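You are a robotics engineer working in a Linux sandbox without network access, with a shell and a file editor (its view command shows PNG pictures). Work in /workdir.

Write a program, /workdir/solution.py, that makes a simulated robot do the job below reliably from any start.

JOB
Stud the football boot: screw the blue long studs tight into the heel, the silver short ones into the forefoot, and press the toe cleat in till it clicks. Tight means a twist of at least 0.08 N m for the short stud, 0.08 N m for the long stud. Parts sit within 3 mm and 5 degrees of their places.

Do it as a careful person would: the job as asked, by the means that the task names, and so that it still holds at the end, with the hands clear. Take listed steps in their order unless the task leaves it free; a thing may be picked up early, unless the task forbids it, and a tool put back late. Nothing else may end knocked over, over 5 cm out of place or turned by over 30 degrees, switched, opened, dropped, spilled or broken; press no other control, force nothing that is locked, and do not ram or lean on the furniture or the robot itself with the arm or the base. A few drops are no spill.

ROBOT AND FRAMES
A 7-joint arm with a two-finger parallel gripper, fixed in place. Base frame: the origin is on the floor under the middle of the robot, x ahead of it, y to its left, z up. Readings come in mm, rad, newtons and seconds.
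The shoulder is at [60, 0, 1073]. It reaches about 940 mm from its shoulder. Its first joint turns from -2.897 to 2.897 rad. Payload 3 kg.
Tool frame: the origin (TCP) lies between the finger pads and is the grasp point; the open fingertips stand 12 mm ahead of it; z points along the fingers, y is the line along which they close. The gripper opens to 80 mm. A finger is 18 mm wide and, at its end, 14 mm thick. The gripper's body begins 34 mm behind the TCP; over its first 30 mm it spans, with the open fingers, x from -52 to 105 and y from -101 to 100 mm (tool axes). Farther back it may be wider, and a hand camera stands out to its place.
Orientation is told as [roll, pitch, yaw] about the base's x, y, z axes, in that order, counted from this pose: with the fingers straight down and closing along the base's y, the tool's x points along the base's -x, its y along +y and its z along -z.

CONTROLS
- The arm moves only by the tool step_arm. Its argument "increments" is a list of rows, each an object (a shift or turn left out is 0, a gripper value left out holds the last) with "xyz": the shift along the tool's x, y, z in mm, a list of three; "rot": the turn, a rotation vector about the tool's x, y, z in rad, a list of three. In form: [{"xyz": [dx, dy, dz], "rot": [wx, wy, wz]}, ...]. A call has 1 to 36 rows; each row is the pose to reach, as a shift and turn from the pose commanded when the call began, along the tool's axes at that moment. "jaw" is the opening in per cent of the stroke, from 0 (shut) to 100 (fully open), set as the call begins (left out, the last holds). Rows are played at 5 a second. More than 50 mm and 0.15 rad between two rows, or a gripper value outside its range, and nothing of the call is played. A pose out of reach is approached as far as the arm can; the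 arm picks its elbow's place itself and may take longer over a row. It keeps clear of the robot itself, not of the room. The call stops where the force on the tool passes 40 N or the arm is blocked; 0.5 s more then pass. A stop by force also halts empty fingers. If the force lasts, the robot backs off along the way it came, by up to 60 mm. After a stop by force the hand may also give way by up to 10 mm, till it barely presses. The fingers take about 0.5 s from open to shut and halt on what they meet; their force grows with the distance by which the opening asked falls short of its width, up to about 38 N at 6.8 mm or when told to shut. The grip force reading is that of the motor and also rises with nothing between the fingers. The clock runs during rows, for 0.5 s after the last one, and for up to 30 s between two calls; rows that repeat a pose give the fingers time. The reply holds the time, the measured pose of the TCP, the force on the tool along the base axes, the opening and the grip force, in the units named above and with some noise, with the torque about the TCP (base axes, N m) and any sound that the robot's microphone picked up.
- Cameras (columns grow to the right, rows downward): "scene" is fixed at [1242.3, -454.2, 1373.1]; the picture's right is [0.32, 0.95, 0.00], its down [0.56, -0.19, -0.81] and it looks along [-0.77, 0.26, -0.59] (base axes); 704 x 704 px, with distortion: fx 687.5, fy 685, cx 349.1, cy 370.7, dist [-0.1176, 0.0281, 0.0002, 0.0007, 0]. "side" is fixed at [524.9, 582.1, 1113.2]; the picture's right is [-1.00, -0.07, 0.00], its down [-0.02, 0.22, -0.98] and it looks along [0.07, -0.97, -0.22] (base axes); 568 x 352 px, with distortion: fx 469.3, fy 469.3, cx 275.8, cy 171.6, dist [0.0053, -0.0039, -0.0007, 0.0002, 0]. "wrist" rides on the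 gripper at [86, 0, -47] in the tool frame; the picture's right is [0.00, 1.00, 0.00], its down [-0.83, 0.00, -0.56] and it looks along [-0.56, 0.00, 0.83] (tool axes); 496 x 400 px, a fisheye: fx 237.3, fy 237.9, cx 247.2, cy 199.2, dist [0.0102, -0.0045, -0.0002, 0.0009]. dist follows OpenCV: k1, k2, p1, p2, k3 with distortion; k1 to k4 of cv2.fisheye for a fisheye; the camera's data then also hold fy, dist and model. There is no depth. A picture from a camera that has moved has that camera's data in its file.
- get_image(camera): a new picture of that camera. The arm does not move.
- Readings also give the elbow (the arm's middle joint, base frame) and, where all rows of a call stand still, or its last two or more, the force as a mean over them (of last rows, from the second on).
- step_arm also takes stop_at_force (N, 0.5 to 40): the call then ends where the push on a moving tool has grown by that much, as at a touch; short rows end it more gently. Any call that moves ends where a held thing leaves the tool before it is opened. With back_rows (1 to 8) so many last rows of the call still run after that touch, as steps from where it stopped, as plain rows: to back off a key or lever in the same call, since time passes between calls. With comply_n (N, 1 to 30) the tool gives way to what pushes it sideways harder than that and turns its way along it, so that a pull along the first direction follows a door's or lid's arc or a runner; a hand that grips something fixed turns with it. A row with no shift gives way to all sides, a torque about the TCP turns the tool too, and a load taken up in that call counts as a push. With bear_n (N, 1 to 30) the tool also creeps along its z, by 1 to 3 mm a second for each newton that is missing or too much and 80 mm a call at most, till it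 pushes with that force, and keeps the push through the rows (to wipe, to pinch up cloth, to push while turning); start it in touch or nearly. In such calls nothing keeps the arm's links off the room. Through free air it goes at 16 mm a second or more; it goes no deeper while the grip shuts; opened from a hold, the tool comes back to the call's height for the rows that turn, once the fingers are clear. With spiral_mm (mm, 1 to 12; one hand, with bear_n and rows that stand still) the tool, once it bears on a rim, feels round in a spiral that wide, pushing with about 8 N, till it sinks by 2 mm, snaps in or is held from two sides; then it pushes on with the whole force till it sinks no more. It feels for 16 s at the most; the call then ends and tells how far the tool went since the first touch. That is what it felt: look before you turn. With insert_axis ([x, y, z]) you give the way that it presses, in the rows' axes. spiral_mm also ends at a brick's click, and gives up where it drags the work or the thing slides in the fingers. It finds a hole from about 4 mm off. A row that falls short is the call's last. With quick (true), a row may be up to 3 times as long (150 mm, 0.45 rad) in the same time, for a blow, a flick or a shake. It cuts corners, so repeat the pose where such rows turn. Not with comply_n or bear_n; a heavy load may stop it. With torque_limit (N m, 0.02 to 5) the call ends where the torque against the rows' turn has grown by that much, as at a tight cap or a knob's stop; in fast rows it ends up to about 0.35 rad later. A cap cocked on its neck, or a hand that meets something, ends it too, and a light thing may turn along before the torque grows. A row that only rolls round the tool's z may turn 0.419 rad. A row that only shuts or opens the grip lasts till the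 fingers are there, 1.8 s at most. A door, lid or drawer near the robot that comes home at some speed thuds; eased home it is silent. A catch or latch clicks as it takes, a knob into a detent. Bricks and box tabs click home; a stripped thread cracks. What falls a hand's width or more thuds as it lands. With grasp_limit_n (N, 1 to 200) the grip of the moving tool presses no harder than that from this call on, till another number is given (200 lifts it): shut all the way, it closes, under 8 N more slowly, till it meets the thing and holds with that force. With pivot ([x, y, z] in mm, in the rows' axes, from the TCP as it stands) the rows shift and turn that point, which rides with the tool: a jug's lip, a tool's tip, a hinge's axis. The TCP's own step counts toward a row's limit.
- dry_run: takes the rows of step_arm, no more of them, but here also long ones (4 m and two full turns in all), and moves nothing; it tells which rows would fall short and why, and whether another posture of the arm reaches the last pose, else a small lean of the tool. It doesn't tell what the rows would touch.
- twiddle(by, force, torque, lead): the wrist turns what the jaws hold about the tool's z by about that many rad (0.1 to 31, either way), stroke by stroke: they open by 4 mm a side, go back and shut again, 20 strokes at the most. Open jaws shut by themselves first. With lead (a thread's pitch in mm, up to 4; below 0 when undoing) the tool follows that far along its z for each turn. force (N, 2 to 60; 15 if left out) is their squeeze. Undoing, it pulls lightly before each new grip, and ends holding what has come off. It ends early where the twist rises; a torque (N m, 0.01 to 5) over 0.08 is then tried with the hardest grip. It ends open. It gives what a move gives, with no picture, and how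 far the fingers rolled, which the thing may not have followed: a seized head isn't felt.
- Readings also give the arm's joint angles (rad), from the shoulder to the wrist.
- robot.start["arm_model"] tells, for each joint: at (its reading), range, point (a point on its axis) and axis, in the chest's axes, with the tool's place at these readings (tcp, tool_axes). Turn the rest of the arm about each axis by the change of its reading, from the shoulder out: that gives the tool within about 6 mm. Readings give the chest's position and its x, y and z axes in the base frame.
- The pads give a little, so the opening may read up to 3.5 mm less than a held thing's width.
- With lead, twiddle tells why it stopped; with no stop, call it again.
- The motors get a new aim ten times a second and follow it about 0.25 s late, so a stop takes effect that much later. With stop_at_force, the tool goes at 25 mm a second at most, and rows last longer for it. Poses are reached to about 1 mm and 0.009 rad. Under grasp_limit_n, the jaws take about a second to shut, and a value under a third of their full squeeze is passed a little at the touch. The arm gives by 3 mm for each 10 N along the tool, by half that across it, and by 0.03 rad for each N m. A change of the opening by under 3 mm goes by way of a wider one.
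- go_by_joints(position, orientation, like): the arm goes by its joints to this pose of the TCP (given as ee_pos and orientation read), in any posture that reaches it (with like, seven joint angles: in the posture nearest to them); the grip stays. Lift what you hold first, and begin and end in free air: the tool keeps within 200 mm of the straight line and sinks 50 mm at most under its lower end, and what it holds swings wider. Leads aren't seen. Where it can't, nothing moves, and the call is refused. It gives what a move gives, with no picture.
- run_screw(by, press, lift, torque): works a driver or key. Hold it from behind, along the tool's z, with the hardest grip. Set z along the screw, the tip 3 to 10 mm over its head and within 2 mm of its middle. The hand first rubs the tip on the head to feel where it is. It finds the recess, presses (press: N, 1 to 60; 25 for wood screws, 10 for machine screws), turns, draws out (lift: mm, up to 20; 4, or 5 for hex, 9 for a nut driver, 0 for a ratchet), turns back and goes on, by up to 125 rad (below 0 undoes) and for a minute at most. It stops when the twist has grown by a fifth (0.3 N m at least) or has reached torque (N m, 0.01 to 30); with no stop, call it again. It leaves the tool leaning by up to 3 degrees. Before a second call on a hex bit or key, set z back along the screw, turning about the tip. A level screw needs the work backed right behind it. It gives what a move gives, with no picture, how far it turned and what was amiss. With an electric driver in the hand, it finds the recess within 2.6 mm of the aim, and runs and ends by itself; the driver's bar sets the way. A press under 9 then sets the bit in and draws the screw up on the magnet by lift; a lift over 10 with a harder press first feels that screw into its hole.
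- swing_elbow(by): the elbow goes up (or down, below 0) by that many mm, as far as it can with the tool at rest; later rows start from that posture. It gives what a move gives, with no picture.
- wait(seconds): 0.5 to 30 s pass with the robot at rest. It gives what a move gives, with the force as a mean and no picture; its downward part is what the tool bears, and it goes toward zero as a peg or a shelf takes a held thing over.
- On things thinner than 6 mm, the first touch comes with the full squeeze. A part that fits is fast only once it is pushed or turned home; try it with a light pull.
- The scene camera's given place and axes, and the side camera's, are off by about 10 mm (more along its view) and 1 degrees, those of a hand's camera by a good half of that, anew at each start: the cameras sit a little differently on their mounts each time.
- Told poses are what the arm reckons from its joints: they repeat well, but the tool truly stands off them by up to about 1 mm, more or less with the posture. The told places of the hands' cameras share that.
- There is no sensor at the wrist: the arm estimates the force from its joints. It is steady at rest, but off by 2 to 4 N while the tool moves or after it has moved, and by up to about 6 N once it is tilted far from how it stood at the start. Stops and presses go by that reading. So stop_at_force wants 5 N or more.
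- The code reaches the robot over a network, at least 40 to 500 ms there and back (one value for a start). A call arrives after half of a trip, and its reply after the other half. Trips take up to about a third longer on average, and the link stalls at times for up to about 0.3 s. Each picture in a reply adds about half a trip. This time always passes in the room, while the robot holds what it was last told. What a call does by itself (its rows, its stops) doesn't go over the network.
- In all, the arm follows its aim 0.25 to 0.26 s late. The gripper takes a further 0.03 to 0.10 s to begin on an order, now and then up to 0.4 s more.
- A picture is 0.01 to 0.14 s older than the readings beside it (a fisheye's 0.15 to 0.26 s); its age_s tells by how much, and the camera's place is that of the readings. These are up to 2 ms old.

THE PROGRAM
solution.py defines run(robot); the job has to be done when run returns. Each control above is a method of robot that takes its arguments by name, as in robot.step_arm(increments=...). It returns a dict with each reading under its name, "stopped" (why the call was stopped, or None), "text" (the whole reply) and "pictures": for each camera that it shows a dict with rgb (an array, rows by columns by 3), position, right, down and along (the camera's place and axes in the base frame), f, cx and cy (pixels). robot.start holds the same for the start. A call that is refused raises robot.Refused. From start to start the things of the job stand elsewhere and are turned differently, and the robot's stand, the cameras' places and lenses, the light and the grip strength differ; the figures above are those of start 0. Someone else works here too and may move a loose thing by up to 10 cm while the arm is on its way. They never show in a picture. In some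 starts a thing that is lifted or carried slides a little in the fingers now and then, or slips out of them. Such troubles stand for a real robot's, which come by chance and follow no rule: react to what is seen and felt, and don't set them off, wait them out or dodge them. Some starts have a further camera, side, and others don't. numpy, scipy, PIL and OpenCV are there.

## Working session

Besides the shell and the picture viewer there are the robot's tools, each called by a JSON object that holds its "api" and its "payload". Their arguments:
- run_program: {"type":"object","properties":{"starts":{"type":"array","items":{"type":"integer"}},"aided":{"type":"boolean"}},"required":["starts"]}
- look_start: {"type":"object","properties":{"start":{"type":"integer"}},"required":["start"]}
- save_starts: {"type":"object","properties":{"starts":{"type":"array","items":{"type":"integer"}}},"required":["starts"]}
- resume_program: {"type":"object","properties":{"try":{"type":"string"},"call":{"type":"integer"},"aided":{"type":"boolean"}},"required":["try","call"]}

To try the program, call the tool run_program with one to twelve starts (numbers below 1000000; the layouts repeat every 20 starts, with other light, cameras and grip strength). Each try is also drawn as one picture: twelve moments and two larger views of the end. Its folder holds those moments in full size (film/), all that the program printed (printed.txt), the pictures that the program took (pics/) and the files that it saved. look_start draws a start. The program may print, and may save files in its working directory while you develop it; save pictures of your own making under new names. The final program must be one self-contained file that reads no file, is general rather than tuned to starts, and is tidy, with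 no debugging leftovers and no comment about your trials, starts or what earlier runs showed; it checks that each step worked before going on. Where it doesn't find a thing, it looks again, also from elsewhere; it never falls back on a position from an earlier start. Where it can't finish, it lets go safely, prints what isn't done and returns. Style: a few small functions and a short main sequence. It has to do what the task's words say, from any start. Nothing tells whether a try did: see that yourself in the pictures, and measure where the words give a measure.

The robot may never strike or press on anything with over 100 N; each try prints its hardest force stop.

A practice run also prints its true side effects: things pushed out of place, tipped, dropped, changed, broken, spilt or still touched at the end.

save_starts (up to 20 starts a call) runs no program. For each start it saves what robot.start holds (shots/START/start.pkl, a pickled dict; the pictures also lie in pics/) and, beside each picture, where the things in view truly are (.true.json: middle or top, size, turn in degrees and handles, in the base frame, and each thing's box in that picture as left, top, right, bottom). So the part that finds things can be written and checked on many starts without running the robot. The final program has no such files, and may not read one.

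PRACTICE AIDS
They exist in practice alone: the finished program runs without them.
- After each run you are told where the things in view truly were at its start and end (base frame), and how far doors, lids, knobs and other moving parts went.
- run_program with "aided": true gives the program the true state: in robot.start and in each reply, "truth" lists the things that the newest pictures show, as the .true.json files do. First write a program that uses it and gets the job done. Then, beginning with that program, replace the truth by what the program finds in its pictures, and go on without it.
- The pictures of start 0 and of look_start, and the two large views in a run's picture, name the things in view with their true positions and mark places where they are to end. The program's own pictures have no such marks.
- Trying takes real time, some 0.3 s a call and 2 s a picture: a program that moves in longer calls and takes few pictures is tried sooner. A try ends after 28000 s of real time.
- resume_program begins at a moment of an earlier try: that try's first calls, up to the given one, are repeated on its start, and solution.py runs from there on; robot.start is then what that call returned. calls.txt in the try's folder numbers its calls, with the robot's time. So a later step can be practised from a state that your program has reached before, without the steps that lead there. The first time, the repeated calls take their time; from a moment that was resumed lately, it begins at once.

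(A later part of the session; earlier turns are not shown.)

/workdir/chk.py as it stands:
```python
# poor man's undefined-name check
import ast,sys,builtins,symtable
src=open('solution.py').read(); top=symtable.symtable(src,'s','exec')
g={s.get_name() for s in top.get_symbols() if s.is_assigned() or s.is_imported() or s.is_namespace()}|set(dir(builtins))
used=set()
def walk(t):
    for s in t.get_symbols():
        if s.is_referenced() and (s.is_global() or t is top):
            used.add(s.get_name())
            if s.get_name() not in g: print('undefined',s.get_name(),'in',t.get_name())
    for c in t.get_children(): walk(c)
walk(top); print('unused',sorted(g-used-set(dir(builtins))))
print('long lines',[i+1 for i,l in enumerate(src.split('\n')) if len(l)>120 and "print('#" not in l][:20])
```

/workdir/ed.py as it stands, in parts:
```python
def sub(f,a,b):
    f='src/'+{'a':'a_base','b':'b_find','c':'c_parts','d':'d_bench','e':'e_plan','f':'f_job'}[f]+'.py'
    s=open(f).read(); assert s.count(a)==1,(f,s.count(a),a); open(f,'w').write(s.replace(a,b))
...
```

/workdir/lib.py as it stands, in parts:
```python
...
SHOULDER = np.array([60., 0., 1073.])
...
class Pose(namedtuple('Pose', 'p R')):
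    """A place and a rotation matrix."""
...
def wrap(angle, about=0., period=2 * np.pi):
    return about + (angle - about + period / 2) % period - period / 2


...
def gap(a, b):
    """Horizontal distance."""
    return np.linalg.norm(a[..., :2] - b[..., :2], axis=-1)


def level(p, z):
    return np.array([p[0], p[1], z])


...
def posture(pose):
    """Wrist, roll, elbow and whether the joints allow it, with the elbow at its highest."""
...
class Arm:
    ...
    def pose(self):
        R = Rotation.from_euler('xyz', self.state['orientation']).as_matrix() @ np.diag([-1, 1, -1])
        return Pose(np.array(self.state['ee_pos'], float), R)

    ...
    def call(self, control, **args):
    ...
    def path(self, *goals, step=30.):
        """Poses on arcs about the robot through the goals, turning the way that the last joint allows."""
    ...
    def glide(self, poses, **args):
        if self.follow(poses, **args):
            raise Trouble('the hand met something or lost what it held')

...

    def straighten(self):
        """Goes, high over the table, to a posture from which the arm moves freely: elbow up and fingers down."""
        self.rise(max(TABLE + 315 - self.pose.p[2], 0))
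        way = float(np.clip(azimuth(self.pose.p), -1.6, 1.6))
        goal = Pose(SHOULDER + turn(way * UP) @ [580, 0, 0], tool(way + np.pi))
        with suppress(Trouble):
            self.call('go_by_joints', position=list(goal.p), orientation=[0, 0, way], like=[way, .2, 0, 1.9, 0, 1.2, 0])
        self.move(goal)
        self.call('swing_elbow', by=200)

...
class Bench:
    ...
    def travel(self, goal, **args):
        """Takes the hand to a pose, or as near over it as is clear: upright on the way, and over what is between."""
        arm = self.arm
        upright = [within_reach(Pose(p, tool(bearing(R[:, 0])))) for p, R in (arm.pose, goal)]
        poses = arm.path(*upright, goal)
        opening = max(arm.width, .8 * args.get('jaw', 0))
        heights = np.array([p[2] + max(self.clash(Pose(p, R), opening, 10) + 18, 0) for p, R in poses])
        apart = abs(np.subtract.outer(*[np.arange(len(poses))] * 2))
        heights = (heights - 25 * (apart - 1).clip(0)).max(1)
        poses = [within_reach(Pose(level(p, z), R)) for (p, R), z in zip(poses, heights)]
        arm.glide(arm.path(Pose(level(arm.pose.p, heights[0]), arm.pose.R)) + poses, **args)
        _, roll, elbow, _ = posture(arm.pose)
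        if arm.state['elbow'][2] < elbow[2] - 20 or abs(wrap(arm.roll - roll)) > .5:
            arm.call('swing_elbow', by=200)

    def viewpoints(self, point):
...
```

```bash
cd /workdir; cat src/e_*.py src/f_*.py
```

```text
# ---------------------------------------------------------------- choosing a grip

PITCHES = np.arange(-32, 53, 2)  # degrees that the hand can lean on the table
MOVES_LEFT = {0: 1, 40: 2, 90: 2.4, 107: 3, 122: 3, 180: 3.6}  # by a part's tilt
# A grip that is not for fitting the part says at which pitch to put it down, and at which tilt it will rest.
Grip = namedtuple('Grip', 'pose width opening release rest')


def put_down(part, R):
    """What is left to do, the best pitch and the resting tilt for a part that is taken with the hand so turned."""
    axis = R.T @ part.pose.R[:, 2]
    tilts = np.degrees(np.arccos((np.sin(rad(PITCHES)) * axis[0] - np.cos(rad(PITCHES)) * axis[2]).clip(-1, 1)))
    return min((MOVES_LEFT[rest] + abs(tilt - rest) / 25 + (pitch / 160) ** 2, pitch, rest)
               for rest in SHAPES[part.kind].rests for pitch, tilt in zip(PITCHES, tilts) if abs(tilt - rest) < 8)


def least_depth(height, pitch, ahead):
    """How far along the fingers a point at this height has to lie for their tips to be off the ground."""
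    return 12 - (height - 9 * abs(np.sin(rad(pitch))) - ahead * np.sin(rad(pitch))) / np.cos(rad(pitch))


def ways_to_grip(part, block):
    """Yields grips with what they cost: mostly the moves that are then left till the part is fitted."""
    shape, cleat = SHAPES[part.kind], part.kind == 'toe cleat'
    all_round = not cleat and part.tilt % 180 == 0
    own = bearing(part.pose.R[:, 1]) - np.pi / 2
    for swing, pitch in product(range(0, 360, 10), (0, -10, 10, -20, 20, -26, 30, -32, 36, 40, 44, 48, 52)):
        heading = rad(swing) + (bearing(block.R[:, 0]) if all_round else own)
        R = tool(heading, rad(pitch))
        if part.tilt and (all_round or swing % 180 == 0):
            cost, release, rest = put_down(part, R)
        else:
            cost, release, rest = MOVES_LEFT[part.tilt], pitch, part.tilt
        skew = abs(np.cos(3 * (heading - own))) / 10 if all_round else abs(np.sin(2 * (heading - own))) / 2
        across = shape.corners @ part.pose.R.T @ R[:, 1]
        ways = []
        for ahead in (0, -1.5, 1.5, -3, 3, -6.5, 6.5):
            depth = max(least_depth(part.pose.p[2] - part.floor - .7, pitch, ahead),
                        least_depth(shape.resting(rest, 0, 0).p[2] + .5, release, ahead), 5)
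            ways += [(cost, ahead, depth, release) for depth in {depth, max(depth, 10)} if depth < 11]
            if part.tilt == pitch == 0 and (swing % 180 == 90 if cleat else ahead == 0):
                ways.append((0, ahead, 10, None))
        for (cost, ahead, depth, release), spare in product(ways, (10, 5)):
            pose = Pose(part.pose.p - R @ [ahead, -(across.max() + across.min()) / 2, depth], R)
            yield (cost + skew + (pitch / 160) ** 2 + (depth / 20) ** 2 + (ahead / 10) ** 2 + .5 / spare,
                   Grip(pose, np.ptp(across), np.ptp(across) + spare, release, rest))


def choose_grip(bench, part):
    """The cheapest grip that is clear; failing that, one that comes close to the clutter or nudges the neighbours."""
    ways = [(cost + extra + bench.doubt(grip), margin, grip) for cost, grip in ways_to_grip(part, bench.block)
            for margin, extra in ((3.5, 0), (2.2, .2), (1, 1.4))]
    for ignored, close in product(([part], bench.parts), (False, True)):
        bench.chart(bench.parts, 2 * BERTH)  # close to the clutter, the hand had best lean well away from it
        ways.sort(key=lambda way: way[0] + (close and 8 * bench.crowding(way[2].pose)))
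        bench.chart(ignored, BERTH // 4 if close else BERTH)
        for cost, margin, grip in ways:
            if bench.allows(grip.pose, grip.opening, margin):
                print('#grip', round(cost, 2), 'margin', margin, 'close', close, 'angles', np.degrees(tool_angles(grip.pose.R)).round(), 'in hand', grip.pose.local(part.pose.p).round(1), 'open', grip.opening.round(1), 'release', grip.release)
                bench.chart()
                return grip
    bench.failed.append(part.pose)
    raise Trouble(f'there is no way to take hold of a {part.kind}')


def choose_station(bench, part, grip):
    """The hand's pose for putting a part down near by, on bare table and with room for the next grip."""
    held = grip.pose.inside(part.pose)
    bench.chart([part])
    next_grips = (((0, PITCHES[0]), (180, PITCHES[-1])) if grip.rest >= 90
                  else ((0, 0), (180, 0)) if grip.rest else ((90, 0), (-90, 0)))
    for margin in (15, 6):
        for spot in sorted(bench.bare, key=lambda point: gap(point, part.pose.p)):
            if gap(spot, SHOULDER) > 775 or bench.height(spot + grid(35, 35, 5)).max() > TABLE:
                continue
            for heading in azimuth(spot) + rad([-70, -90, 80, -50, 100, -30, -110, 60, 120, 180, 150, 210]):
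                R = tool(heading, rad(grip.release))
                lying = R @ held.R
                pose = Pose(spot - (SHAPES[part.kind].corners @ lying[2]).min() * UP - R @ held.p, R)
                again = spot + 16 * UP + 10 * unit(level(spot - SHOULDER, 0))
                if bench.allows(pose.shifted(2 * UP), grip.opening, margin) and any(
                        bench.allows(Pose(again, tool(bearing(lying[:, 1]) + rad(swing - 90), rad(pitch))), 40, margin)
                        for swing, pitch in next_grips):
                    bench.chart()
                    return pose
    raise Trouble(f'there is no room to put a {part.kind} down')


# ---------------------------------------------------------------- fetching a part

def search(bench, kind, least, tried):
    """Looks closely at the likely spots not yet tried, easiest first, till one holds a part of this kind."""
    def promise(part):
        return part.score + .05 * (beyond(bench.block, BLOCK_HALVES, part.pose.p) < 70)

    def likely(part):
        alike = part.kind == kind if part.fit else (part.kind == 'long stud') == (kind == 'long stud')
        return alike and promise(part) > least and all(gap(part.pose.p, point) > 12 for point in tried)

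    def effort(part):
        failures = sum(gap(part.pose.p, pose.p) < 15 for pose in bench.failed)
        in_the_way = part.floor > BLOCK_TOP + 50 and part.score > .32
        return failures - 4 * in_the_way + (MOVES_LEFT[part.tilt] if part.fit else 5.5 - 8 * min(promise(part), .55))

    for _ in range(6):
        guess = min(filter(likely, bench.parts), key=effort, default=None)
        if not guess:
            break
        point = guess.pose.p
        tried.append(point)
        found = [part for part in bench.inspect(point) if part.kind == kind and gap(part.pose.p, point) < 30]
        if found:
            return min(found, key=lambda part: gap(part.pose.p, point))


def locate(bench, kind):
    """A part of this kind, seen just now; where there is none, the table is looked over anew, place by place."""
    round_boot = bench.boot.world([[0, 130, 0], [0, -130, 0], [210, 0, 0], [-210, 0, 0]])
    round_block = bench.block.world([[0, 200, 0], [0, -200, 0], [240, 0, 0], [-240, 0, 0]])
    places = [*sorted(round_boot, key=lambda place: gap(place, bench.block.p)), *round_block]
    if part := search(bench, kind, .27, []):
        return part
    for least in (.24, .18):
        tried = []
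        for place in [None] + [place for place in places if 350 < gap(place, SHOULDER) < 950]:
            bench.survey(place)
            if part := search(bench, kind, least, tried):
                return part
    raise Lost(f'no {kind} is to be found')


def lower(bench, pose, farther):
    """Lowers the hand to a pose and so much farther, if nothing is in the way; tells how far above it it ends."""
    arm, wrist = bench.arm, knuckle(pose, bench.arm.roll)
    print('#wrist', round((wrist[:, 2] - bench.height(wrist)).min()), round(np.degrees(wrap(arm.roll - posture(pose)[1]))))
    if (wrist[:, 2] > bench.height(wrist)).all():
        arm.touch(Pose(level(pose.p, min(pose.p[2] + 7, arm.pose.p[2])), pose.R), 4)
        for _ in range(2):
            if not arm.touch(pose.shifted(-farther * UP)) or arm.pose.p[2] < pose.p[2] + 1.5:
                break
    return arm.pose.p[2] - pose.p[2]


def approach(bench, pose, **args):
    """Brings the hand over a pose, a little above it."""
    bench.travel(pose.shifted(17 * UP), **args)
    bench.arm.settle(Pose(level(pose.p, bench.arm.pose.p[2]), pose.R))


def take(bench, part, grip):
    """Picks a part up; returns its pose in the hand."""
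    arm, pose = bench.arm, grip.pose
    bench.failed.append(pose)
    approach(bench, pose, jaw=grip.opening / .8)
    on_floor = pose.world(FINGER)[:, 2].min() < part.floor + 1
    high = lower(bench, pose, 3 * on_floor)
    print('#lowered', bool(on_floor), (arm.pose.p - pose.p).round(1))
    if high > 2.2:
        raise Trouble(f'the way down to the {part.kind} is not clear')
    if on_floor:
        arm.rise(.7)
    elif arm.miss(pose) > .7:
        arm.move(pose)
    held = arm.pose.inside(part.pose)
    arm.jaws(0)
    print('#width', arm.width, 'expected', grip.width.round(1), 'force', arm.state['gripper_force'])
    if not 9 < arm.width < grip.width + 3:
        raise Trouble(f'the fingers missed the {part.kind}')
    bench.failed.pop()
    bench.parts = [other for other in bench.parts if other is not part]
    bench.holding = part, grip
    bench.chart()
    arm.rise(25)
    return held


def set_down(bench, pose):
    """Puts the held part down and notes where it should be."""
    arm, (part, grip) = bench.arm, bench.holding
    approach(bench, pose)
    if lower(bench, pose, 4) > 10:
        bench.bare = bench.bare[gap(bench.bare, pose.p) > 35]
        raise Trouble(f'the place where the {part.kind} was to be put down is not clear')
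    print('#set down', (arm.pose.p - pose.p).round(1), arm.width)
    arm.rise(.4)
    arm.jaws(arm.width + 9)
    bench.holding = None
    bench.parts.append(part._replace(pose=pose.carrying(grip.pose.inside(part.pose)), tilt=0, floor=TABLE))
    bench.chart()
    arm.rise(30)


def fetch(bench, kind):
    """Ends with a part of this kind upright in the fingers, after turning or moving it on the table as needed."""
    for _ in range(8):
        part = locate(bench, kind)
        grip = choose_grip(bench, part)
        if grip.release is None:
            return take(bench, part, grip)
        station = choose_station(bench, part, grip)
        take(bench, part, grip)
        set_down(bench, station)
    raise Trouble(f'the {kind} would not stand up')


# ---------------------------------------------------------------- fitting it

SINK = 5.7  # how far a part goes into its seat


def seat_pose(bench, seat, ahead=0., depth=10.):
    """The hand's pose with the foot of a part, so held, on its seat; it leans no more than the reach asks."""
    target = bench.boot.world(SEATS[seat])
    outward = unit(level(target - SHOULDER, 0))
    headings = bearing(bench.boot.R[:, 1]) + rad([0, 180]) if STEPS[seat] == 'toe cleat' else [bearing(-outward)]
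    for lean, heading in product(rad(np.arange(12)), headings):
        R = turn(lean * np.cross(outward, UP)) @ tool(heading)
        pose = Pose(target - R @ [ahead, 0, depth + FOOT], R)
        if posture(pose.shifted(20 * UP))[3]:
            return pose
    raise Lost('the boot is out of reach')


def see_seat(view, boot, seat):
    """How far from its expected place a seat is seen, and how clearly. A slanting view misleads along the slot."""
    plane = grid(30, 30, .5) + SEATS[seat]
    outline, axes = (SLOT, [1, 0, 0]) if STEPS[seat] == 'toe cleat' else (SOCKET, [1, 1, 0])
    point, score = summit(outline_fit(plane_edges(view, boot.world(plane), .5), outline, .5), plane, SEATS[seat], 9)
    return boot.R @ ((point - SEATS[seat]) * axes), score


def offer(bench, seat, held):
    """Sets the held part's foot on its seat; returns where the hand was aimed."""
    arm, pose = bench.arm, seat_pose(bench, seat, held.p[0], held.p[2])
    approach(bench, pose)
    bench.at_seat, arm.clicked = True, False
    off, score = see_seat(arm.look(), bench.boot, seat)
    print('#seat', seat, (off @ pose.R).round(1), round(score, 2), 'lean', np.degrees(np.arccos(min(1, -pose.R[2, 2]))).round())
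    if score < .3 or np.linalg.norm(off) > 4.5:
        raise Trouble(f'the seat for the {STEPS[seat]} is not free where it was')
    bench.boot, pose = bench.boot.shifted(off / 2), pose.shifted(off / 2)
    high = lower(bench, pose, 8)
    print('#contact', ((arm.pose.p - pose.p) @ pose.R).round(1))
    if not arm.clicked and abs(high) > 7:
        raise Trouble(f'the {STEPS[seat]} did not come down on its seat')
    return pose


def is_tight(arm):
    """Twists a stud with the hardest grip, well over the twist asked for: a tight one forces the jaws apart."""
    arm.jaws(0)
    widths = [arm.width]
    while len(widths) < 6 and arm.width < min(widths) + .8:
        arm.call('step_arm', increments=[dict(rot=[0, 0, rad(angle)]) for angle in (4, 8, 12)])
        widths.append(arm.width)
        print('#twist', round(float(np.dot(arm.state['wrist_torque'], arm.pose.R[:, 2])), 2))
    print('#tight', widths, arm.state['gripper_force'])
    arm.jaws(27)
    return widths[-1] >= min(widths) + .8


def screw_in(bench, pose):
    """Feels the stud into its socket and turns it till it is tight."""
    arm, off = bench.arm, np.zeros(3)
    if bench.holding:
        arm.call('step_arm', increments=[{}] * 3, bear_n=7, spiral_mm=4)
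        off = arm.pose.p - pose.p
        print('#spiral', (off @ pose.R).round(1), arm.state['stopped'])
        if off[2] < -4.5 or arm.width < 9:
            raise Trouble('the stud did not find its socket')
        bench.holding = None
    # The fingers are set back after each run of strokes: low on the hexagon, but off the socket's boss.
    low = pose.world([0, 0, SINK - .8]) + off.clip(-2, 2) / 2
    if np.linalg.norm(off) > 2.5:
        arm.jaws(27)
        arm.settle(Pose(low - 3 * pose.R[:, 2], pose.R))
    for runs in range(7):
        reply = arm.call('twiddle', by=13.5, lead=.1 if runs else .8, torque=.13)
        print('#twiddle', reply['fingers rolled'], reply.get('strokes'), ((arm.pose.p - pose.p) @ pose.R).round(1), arm.width, arm.state['joint angles'][6], reply['stopped'])
        if arm.width < 19:
            break
        arm.settle(Pose(low, arm.pose.R @ turn(-rad(60) * UP)))
        if (reply['stopped'] or runs > 1) and is_tight(arm):
            return
    raise Trouble('the stud did not screw tight')


def press_in(bench):
    """Presses the cleat, harder each time and easing off again, till it is heard to click."""
    arm = bench.arm
    if not arm.clicked:
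        arm.call('step_arm', increments=[{}] * 8, bear_n=8, spiral_mm=4)
    for pushes in ((16, 5), (26, 5)):
        for push in () if arm.clicked else pushes:
            arm.call('step_arm', increments=[{}] * 8, bear_n=push)
            print('#press', push, arm.state.get('heard'), arm.pose.p, arm.state['stopped'])
    if not arm.clicked:
        raise Trouble('the cleat did not click')
    bench.holding = None
    arm.jaws(arm.width + 12)


def look_at_seat(bench, seat):
    """The part that stands on a seat, if there is one, and how far it is from home."""
    kind, point = STEPS[seat], bench.boot.world(SEATS[seat])
    bench.arm.rise(30)
    views = bench.look_round(point + 5 * UP)
    parts = [fit_part(kind, 0, point + z * UP, views, point[2]) for z in (-SINK, -SINK / 2, 0)]
    print('#seated', [(round(part.score), round(float(part.fit), 2), int(part.lift)) for part in parts], (parts[0].pose.p - point).round(1), [round(float(see_seat(v, bench.boot, seat)[1]), 2) for v in views])
    part = max(parts, key=lambda part: part.score)
    proud = part.pose.p[2] + part.lift - FOOT + SINK - point[2]
    return (part, proud) if part.fit > (.7 if kind == 'toe cleat' else .58) else (None, np.inf)


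def let_go(bench):
    """Leaves the fingers empty and clear; a part that is not caught in its seat goes back on the table."""
    arm = bench.arm
    if bench.holding and arm.width > 5 and not arm.follow(arm.path(arm.pose.shifted(25 * UP)), stop_at_force=12):
        part, grip = bench.holding
        as_it_was = grip._replace(release=np.degrees(tool_angles(grip.pose.R)[1]), rest=part.tilt)
        set_down(bench, choose_station(bench, part, as_it_was))
    bench.holding = None
    arm.jaws(max(arm.width, 20) + 5)
    arm.rise(30)


def grip_on_seat(bench, seat):
    """Shuts the fingers on the part that stands on a seat, if there is one; returns where they were aimed."""
    arm, pose = bench.arm, seat_pose(bench, seat)
    part, proud = look_at_seat(bench, seat)
    if part:
        approach(bench, pose, jaw=35)
        if lower(bench, pose.shifted(np.clip(proud - SINK, -4.5, 0) * UP), 0) > 2:
            raise Trouble(f'the fingers do not go round the {part.kind}')
        arm.jaws(0)
        if arm.width > 9:
            if part.kind == 'toe cleat':  # should it jam, it is lifted out again
                bench.holding = part, Grip(arm.pose, arm.width, arm.width + 10, None, 0)
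            return pose
        let_go(bench)
    bench.at_seat = False


def recover(bench, seat):
    """Looks at how things stand after trouble; gives an aim if a part on the seat has been gripped again."""
    place = bench.arm.pose.p
    bench.at_seat |= beyond(bench.boot, BOOT_HALVES, place) < 30
    let_go(bench)
    if bench.at_seat:
        bench.find_boot()
        return grip_on_seat(bench, seat)
    bench.survey(place if gap(place, bench.block.p) > 150 else None)


def fit(bench, seat, aim):
    """Fits a part to a seat and sees that it is home; aim is given if the fingers are round one there already."""
    kind = STEPS[seat]
    aim = aim or offer(bench, seat, fetch(bench, kind))
    if kind == 'toe cleat':
        press_in(bench)
    else:
        screw_in(bench, aim)
    part, proud = look_at_seat(bench, seat)
    if proud > 3.2 or kind == 'toe cleat' and not bench.arm.clicked:
        raise Trouble(f'the {kind} is not home')
    bench.fitted.append(part)
    bench.at_seat = False
    bench.chart()


def persist(step, tries):
    """Runs a step, which is told whether it has failed before, till it works."""
    for attempt in range(tries):
        try:
            return step(attempt > 0)
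        except Trouble as trouble:
            print(f'Setback: {trouble}.')
    raise Lost('too many setbacks')


def retire(arm, bench):
    """Ends with the fingers empty and the hand well clear."""
    if bench and len(bench.fitted) < len(STEPS):
        with suppress(Trouble):
            let_go(bench)
    with suppress(Trouble):
        arm.clear()


def run(robot):
    arm, bench = Arm(robot), None
    try:
        bench = persist(lambda _: Bench(arm), 4)
        for seat in range(len(STEPS)):
            persist(lambda again: fit(bench, seat, recover(bench, seat) if again else None), 14)
        print('The boot is studded.')
    except Lost as reason:
        print(f'Not done: {", ".join(STEPS[len(bench.fitted) if bench else 0:])} ({reason}).')
    retire(arm, bench)
```

```bash
cd /workdir; cat t7.py; cat par.sh; cat ed.py; cat final.sh; head -30 t7_after.txt
```

```text
from t6 import *
import io,contextlib
def true_part(t):
    k=t['name']; c=np.array(t['centre']); z0=t['foot_top_z'][0] if t['tilt']==0 else 720
    floor=720 if z0<725 else 743 if (k=='toe cleat' and c[2]>746.5) else 736
    z0=720 if z0<725 else 730.5 if 'stud' in k else 736
    pose=SHAPES[k].resting(t['tilt'],rad(t['yaw']),level(c,z0))
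    pose=pose.shifted(-level(pose.R[:,2]*(SHAPES[k].corners[:,2].max()-FOOT)/2,0))
    return Part(k,t['tilt'],pose,floor,100,1)
ims=[]
for s in map(int,sys.argv[1:]):
    d,b=bench_of(s); t=[t for t in d['truth'] if t['name']=='stud block'][0]; b.block=Pose(level(t['centre'],736),turn(rad(t['yaw'])*UP))
    b.parts=[true_part(t) for t in d["parts"]]; b.failed=[]; b.chart()
    c=cells((b.block.p+b.boot.p)/2); im=np.dstack([np.where(b.heights>0,b.heights//2+100,0).astype(np.uint8)]*3)
    for p in b.bare: cv2.circle(im,tuple(cells(p)),3,(0,120,0),-1)
    cv2.circle(im,tuple(cells(SHOULDER)),775,(255,0,255),3)
    for t in d['truth']:
        if t['name']=='shoe cleaner spray':
            cv2.polylines(im,[cells(np.array([[-1,-1,0],[1,-1,0],[1,1,0],[-1,1,0]])*[50,26,0]@turn(rad(t['yaw'])*UP).T+t['centre'])],True,(0,0,255),4)
    line=''; t0=time.time()
    for kind in STEPS:
        part=min((p for p in b.parts if p.kind==kind),key=lambda p:p.tilt); line+=f' |{kind[0]}{part.tilt}'
        for n in range(6):
            try:
                o=io.StringIO()
                with contextlib.redirect_stdout(o): g=choose_grip(b,part)
                m=o.getvalue().split()[3]; line+=('' if m=='3.5' else f' m{m}')
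                b.parts=[p for p in b.parts if p is not part]
                if g.release is None: break
                pose=choose_station(b,part,g); new=pose.carrying(g.pose.inside(part.pose))
            except Trouble as e: line+=' FAIL '+str(e); b.parts=[p for p in b.parts if p is not part]; break
            line+=f" [{np.degrees(tool_angles(g.pose.R)[1]):.0f}>{g.release}]{g.rest} d{gap(new.p,part.pose.p):.0f}"
            cv2.circle(im,tuple(cells(new.p)),12,(0,255,255),-1); cv2.line(im,tuple(cells(new.p)),tuple(cells(new.p+100*pose.R[:,0])),(0,255,255),4)
            h=bearing(new.R[:,2]) if g.rest%180 else bearing(new.R[:,1])-np.pi/2
            part=Part(kind,g.rest,SHAPES[kind].resting(g.rest,h,level(new.p,720)),720,100,1); b.parts.append(part)
    print(s,line,round(time.time()-t0),flush=True)
    cv2.imwrite(f'v/m{s}.png',cv2.resize(cv2.getRectSubPix(im,(1000,1000),tuple(map(float,c))),(300,300),interpolation=cv2.INTER_AREA))
export OMP_NUM_THREADS=1 OPENBLAS_NUM_THREADS=1; (python3 $1 60 61 62 63 64 65 66 67 68 69 > o1.txt 2>&1 &  python3 $1 70 71 72 73 74 75 76 77 78 79 > o2.txt 2>&1; wait); cat o1.txt o2.txt
def sub(f,a,b):
    f='src/'+{'a':'a_base','b':'b_find','c':'c_parts','d':'d_bench','e':'e_plan','f':'f_job'}[f]+'.py'
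    s=open(f).read(); assert s.count(a)==1,(f,s.count(a),a); open(f,'w').write(s.replace(a,b))
def between(f,a,b,new):
    f='src/'+{'a':'a_base','b':'b_find','c':'c_parts','d':'d_bench','e':'e_plan','f':'f_job'}[f]+'.py'
    s=open(f).read(); i=s.index(a); j=s.index(b,i) if b else len(s); open(f,'w').write(s[:i]+new+s[j:])
#!/bin/bash
cd /workdir; cat src/[a-f]_*.py > lib.py; grep -v "print('#" lib.py > solution.py; python3 chk.py; python3 -c "import solution"; wc -l solution.py
60  |l0 |l107 [20>20]107 d163 [-26>40]40 d15 [-10>30]0 d0 |s0 [-10>-10]0 d119 |s0 |s0 |s180 [-32>52]90 d116 [-32>52]0 d0 |t0 8
61  |l0 |l107 [0>0]107 d27 [-26>40]40 d0 [-10>30]0 d0 |s0 [-0>0]0 d42 |s0 |s0 [0>0]0 d50 |s180 [-10>48]122 d132 [-32>50]40 d0 [-10>30]0 d0 |t0 17
62  |l0 |l107 [0>0]107 d36 [-26>40]40 d0 [-10>30]0 d0 |s0 |s0 |s0 |s0 |t0 8
63  |l0 |l107 [-26>40]40 d14 [-10>30]0 d0 |s0 |s0 |s0 |s0 [0>0]0 d87 |t0 [0>0]0 d40 35
64  |l107 [0>0]107 d38 [-26>40]40 d0 [-10>30]0 d15 |l107 [-26>40]40 d31 [-10>30]0 d0 |s0 |s0 |s0 |s122 [-20>12]90 d19 [-32>52]0 d0 |t0 [-0>0]0 d33 24
65  |l0 [-20>-20]0 d62 |l0 |s0 [-0>0]0 d50 |s0 m2.2 |s0 [-0>0]0 d39 |s122 [0>0]122 d25 [-32>50]40 d191 [-10>30]0 d0 |t0 19
66  |l0 |l90 [-32>52]0 d29 |s0 |s0 |s0 |s0 [10>10]0 d67 |t0 7
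67  |l0 |l107 [0>0]107 d155 [-26>40]40 d0 [-10>30]0 d0 |s0 |s0 |s0 m2.2 |s180 [-20>38]122 d24 [-10>22]90 d190 [-32>52]0 d15 |t0 [0>0]0 d22 22
68  |l0 |l107 [-20>46]40 d42 [-10>30]0 d0 |s0 |s0 |s122 [-32>50]40 d26 [-10>30]0 d0 |s122 [0>0]122 d62 [-32>50]40 d15 [10>-30]0 d0 |t0 12
69  |l0 [-10>-10]0 d131 |l107 m2.2 [10>-6]90 d33 [-32>52]0 d0 |s0 |s0 |s90 [-0>50]40 d50 [-10>30]0 d0 |s122 [-26>52]40 d37 [-10>30]0 d0 |t0 [-20>-20]0 d135 12
70  |l0 |l90 [-20>30]40 d29 [0>-32]0 d47 |s0 m2.2 [0>0]0 d51 |s0 |s0 |s0 |t0 [0>0]0 d26 20
71  |l0 |l0 [0>0]0 d45 |s0 |s0 |s0 [0>0]0 d42 |s0 |t0 9
72  |l0 m2.2 |l0 m2.2 |s0 [-10>-10]0 d155 |s0 |s0 |s122 [20>20]122 d92 [-32>50]40 d0 [-10>30]0 d0 |t0 7
73  |l0 |l107 [36>-30]40 d69 [10>-30]0 d34 |s0 |s0 |s0 |s122 [-26>52]40 d161 [-10>30]0 d0 |t180 [-0>0]180 d86 [0>0]180 d0 [-32>52]90 d60 [52>-32]0 d0 14
74  |l0 |l0 |s0 |s0 |s0 |s90 [40>40]90 d131 [-32>52]0 d0 |t0 6
75  |l0 m2.2 |l107 [-26>40]40 d29 [0>40]0 d15 |s0 |s0 |s0 |s0 [10>10]0 d100 |t90 [0>0]90 d93 [-32>52]0 d30 7
76  |l0 |l107 [0>-16]90 d164 [-32>52]0 d0 |s0 |s0 |s0 |s0 |t90 [30>30]90 d141 [-32>52]0 d0 8
77  |l0 |l0 m1 [0>0]0 d48 |s40 [-10>30]0 d6 |s122 [40>40]122 d99 [-32>50]40 d15 [-10>30]0 d0 |s180 [-32>52]90 d31 [-20>30]40 d0 [-10>30]0 d0 |s180 [-32>52]90 d51 [0>0]90 d128 [-32>52]0 d15 |t0 [0>0]0 d40 73
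78  |l0 |l0 [0>0]0 d43 |s0 |s0 |s0 m2.2 [0>0]0 d48 |s122 [-32>50]40 d28 [-10>30]0 d0 |t0 25
79  |l0 |l107 m2.2 [-20>46]40 d170 [-10>30]0 d0 |s0 [-0>0]0 d86 |s0 |s0 |s0 |t180 [-0>0]180 d86 [-32>52]90 d221 [-32>52]0 d0 23
```

```bash
cd /workdir; cp -r src src_039; python3 - <<'E'
from ed import *
sub('e','''    """The hand's pose for putting a part down near by, on bare table and with room for the next grip."""
    held''','''    """The hand's pose for putting a part down near by, on open table and with room for the next grip."""
    def cost(spot):
        share_bare = (gap(bench.bare, spot) < 100).sum() / 140
        return gap(spot, part.pose.p) - 200 * share_bare + 3 * max(520 - gap(spot, SHOULDER), 0)

    held''')
sub('e','sorted(bench.bare, key=lambda point: gap(point, part.pose.p)):','sorted(bench.bare, key=cost):')
sub('d','''        arm.glide(arm.path(Pose(level(arm.pose.p, heights[0]), arm.pose.R)) + poses, **args)
        _, roll, elbow, _ = posture(arm.pose)
        if arm.state['elbow'][2] < elbow[2] - 20 or abs(wrap(arm.roll - roll)) > .5:
            arm.call('swing_elbow', by=200)
''','''        split = len(arm.path(*upright)) if goal.R[2, 2] > -.96 else len(poses)  # leaning begins with the elbow up
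        for leg in arm.path(Pose(level(arm.pose.p, heights[0]), arm.pose.R)) + poses[:split], poses[split:]:
            if leg:
                arm.glide(leg, **args)
                arm.lift_elbow()
''')
sub('a','''    def straighten(self):''','''    def lift_elbow(self):
        """Puts the elbow back up if it has drifted to a side."""
        _, roll, elbow, _ = posture(self.pose)
        if self.state['elbow'][2] < elbow[2] - 20 or abs(wrap(self.roll - roll)) > .5:
            self.call('swing_elbow', by=200)

    def straighten(self):''')
E
sed -i 's/d{gap(new.p,part.pose.p):.0f}"/d{gap(new.p,part.pose.p):.0f} r{gap(new.p,SHOULDER):.0f} b{(gap(b.bare,new.p)<100).sum()\/140:.1f}"/' t7.py
cat src/[a-f]_*.py > lib.py; time bash par.sh t7.py | grep -v '^#'
```

```text
60  |l0 |l107 [20>20]107 d163 r701 b0.6 [-26>40]40 d15 r690 b0.5 [-10>30]0 d15 r701 b0.6 |s0 [-10>-10]0 d119 r771 b1.0 |s0 |s0 |s180 [-32>52]90 d116 r680 b0.5 [-32>52]0 d0 r680 b0.5 |t0 11
61  |l0 |l107 [0>0]107 d27 r630 b1.0 [-26>40]40 d0 r630 b1.0 [-10>30]0 d0 r630 b1.0 |s0 [-0>0]0 d42 r591 b1.0 |s0 |s0 [0>0]0 d102 r630 b1.0 |s180 [-10>48]122 d132 r673 b0.9 [-32>50]40 d0 r673 b0.9 [-10>30]0 d0 r673 b0.9 |t0 15
62  |l0 |l107 [0>0]107 d50 r518 b0.6 [-26>40]40 d0 r518 b0.6 [-10>30]0 d0 r518 b0.6 |s0 |s0 |s0 |s0 |t0 5
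63  |l0 |l107 [-26>40]40 d34 r706 b0.9 [-10>30]0 d21 r727 b1.0 |s0 |s0 |s0 |s0 [0>0]0 d87 r757 b1.0 |t0 [0>0]0 d52 r742 b1.0 31
64  |l107 [0>0]107 d89 r671 b0.9 [-26>40]40 d0 r671 b0.9 [-10>30]0 d0 r671 b0.9 |l107 [-26>40]40 d31 r651 b1.0 [-10>30]0 d0 r651 b1.0 |s0 |s0 |s0 |s122 [-20>12]90 d19 r530 b0.6 [-32>52]0 d0 r530 b0.6 |t0 [-0>0]0 d34 r520 b1.0 18
65  |l0 [-20>-20]0 d62 r614 b1.0 |l0 |s0 [-0>0]0 d50 r532 b1.0 |s0 m2.2 |s0 [-0>0]0 d174 r610 b1.0 |s122 [0>0]122 d113 r673 b1.0 [-32>50]40 d291 r529 b1.0 [-10>30]0 d0 r529 b1.0 |t0 20
66  |l0 |l90 [-32>52]0 d60 r632 b0.8 |s0 |s0 |s0 |s0 [10>10]0 d67 r768 b0.9 |t0 5
67  |l0 |l107 [0>0]107 d155 r767 b1.0 [-26>40]40 d0 r767 b1.0 [-10>30]0 d0 r767 b1.0 |s0 |s0 |s0 m2.2 |s180 [-20>38]122 d24 r729 b1.0 [-10>22]90 d242 r740 b1.0 [-32>52]0 d0 r740 b1.0 |t0 [0>0]0 d47 r601 b0.9 16
68  |l0 |l107 [-20>46]40 d60 r591 b0.9 [-10>30]0 d0 r591 b0.9 |s0 |s0 |s122 [-32>50]40 d26 r613 b0.6 [-10>30]0 d0 r613 b0.6 |s122 [0>0]122 d62 r607 b0.9 [-32>50]40 d15 r595 b0.9 [10>-30]0 d0 r595 b0.9 |t0 9
69  |l0 [-10>-10]0 d131 r760 b1.0 |l107 m2.2 [10>-6]90 d33 r651 b0.5 [-32>52]0 d0 r651 b0.5 |s0 |s0 |s90 [-0>50]40 d50 r763 b0.8 [-10>30]0 d0 r763 b0.8 |s122 [-26>52]40 d37 r637 b0.8 [-10>30]0 d15 r652 b0.9 |t0 [-20>-20]0 d135 r763 b0.8 10
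70  |l0 |l90 [-20>30]40 d33 r585 b0.9 [0>-32]0 d67 r530 b0.7 |s0 m2.2 [0>0]0 d51 r725 b1.0 |s0 |s0 |s0 |t0 [0>0]0 d43 r691 b0.9 17
71  |l0 |l0 [0>0]0 d157 r591 b1.0 |s0 |s0 |s0 [0>0]0 d127 r516 b1.0 |s0 |t0 7
72  |l0 m2.2 |l0 m2.2 |s0 [-10>-10]0 d177 r770 b0.9 |s0 |s0 |s122 [20>20]122 d92 r772 b0.9 [-32>50]40 d0 r772 b0.9 [-10>30]0 d0 r772 b0.9 |t0 6
73  |l0 |l107 [36>-30]40 d69 r520 b1.0 [10>-30]0 d34 r487 b0.8 |s0 |s0 |s0 |s122 [-26>52]40 d187 r698 b1.0 [0>40]0 d0 r698 b1.0 |t180 [-10>-10]180 d86 r698 b1.0 [52>-32]90 d60 r692 b0.9 [52>-32]0 d0 r692 b0.9 12
74  |l0 |l0 |s0 |s0 |s0 |s90 [40>40]90 d131 r766 b0.9 [-32>52]0 d0 r766 b0.9 |t0 5
75  |l0 m2.2 |l107 [-26>40]40 d29 r628 b1.0 [0>40]0 d15 r614 b1.0 |s0 |s0 |s0 |s0 [10>10]0 d100 r767 b1.0 |t90 [0>0]90 d93 r761 b1.0 [-32>52]0 d47 r762 b1.0 7
76  |l0 |l107 [0>-16]90 d174 r769 b0.6 [-32>52]0 d0 r769 b0.6 |s0 |s0 |s0 |s0 |t90 [36>36]90 d141 r769 b0.6 [-32>52]0 d0 r769 b0.6 7
77  |l0 |l0 m1 [0>0]0 d48 r643 b1.0 |s40 [-10>30]0 d6 r673 b1.0 |s122 [40>40]122 d109 r712 b1.0 [-32>50]40 d0 r712 b1.0 [-10>30]0 d0 r712 b1.0 |s180 [-32>52]90 d31 r579 b0.9 [-20>30]40 d0 r579 b0.9 [-10>30]0 d0 r579 b0.9 |s180 [-32>52]90 d51 r746 b0.9 [0>0]90 d134 r771 b1.0 [-32>52]0 d45 r739 b1.0 |t0 [0>0]0 d40 r719 b1.0 54
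78  |l0 |l0 [0>0]0 d137 r636 b1.0 |s0 |s0 |s0 m2.2 [0>0]0 d48 r653 b1.0 |s122 [-32>50]40 d80 r619 b0.9 [-10>30]0 d0 r619 b0.9 |t0 18
79  |l0 |l107 m2.2 [-20>46]40 d341 r764 b0.9 [0>40]0 d0 r764 b0.9 |s0 [-0>0]0 d86 r632 b1.0 |s0 |s0 |s0 |t180 [-10>-10]180 d97 r627 b1.0 [-32>52]90 d295 r438 b0.7 [-32>52]0 d34 r470 b0.8 19
real	3m15.552s
user	6m8.079s
sys	0m3.178s
```

```bash
cd /workdir; ./final.sh; grep -n "print(" solution.py; cp solution.py solution_040.py; cp -r src src_040
```

```text
unused ['_', 'run']
long lines []
1199 solution.py
1177:            print(f'Setback: {trouble}.')
1196:        print('The boot is studded.')
1198:        print(f'Not done: {", ".join(STEPS[len(bench.fitted) if bench else 0:])} ({reason}).')
```

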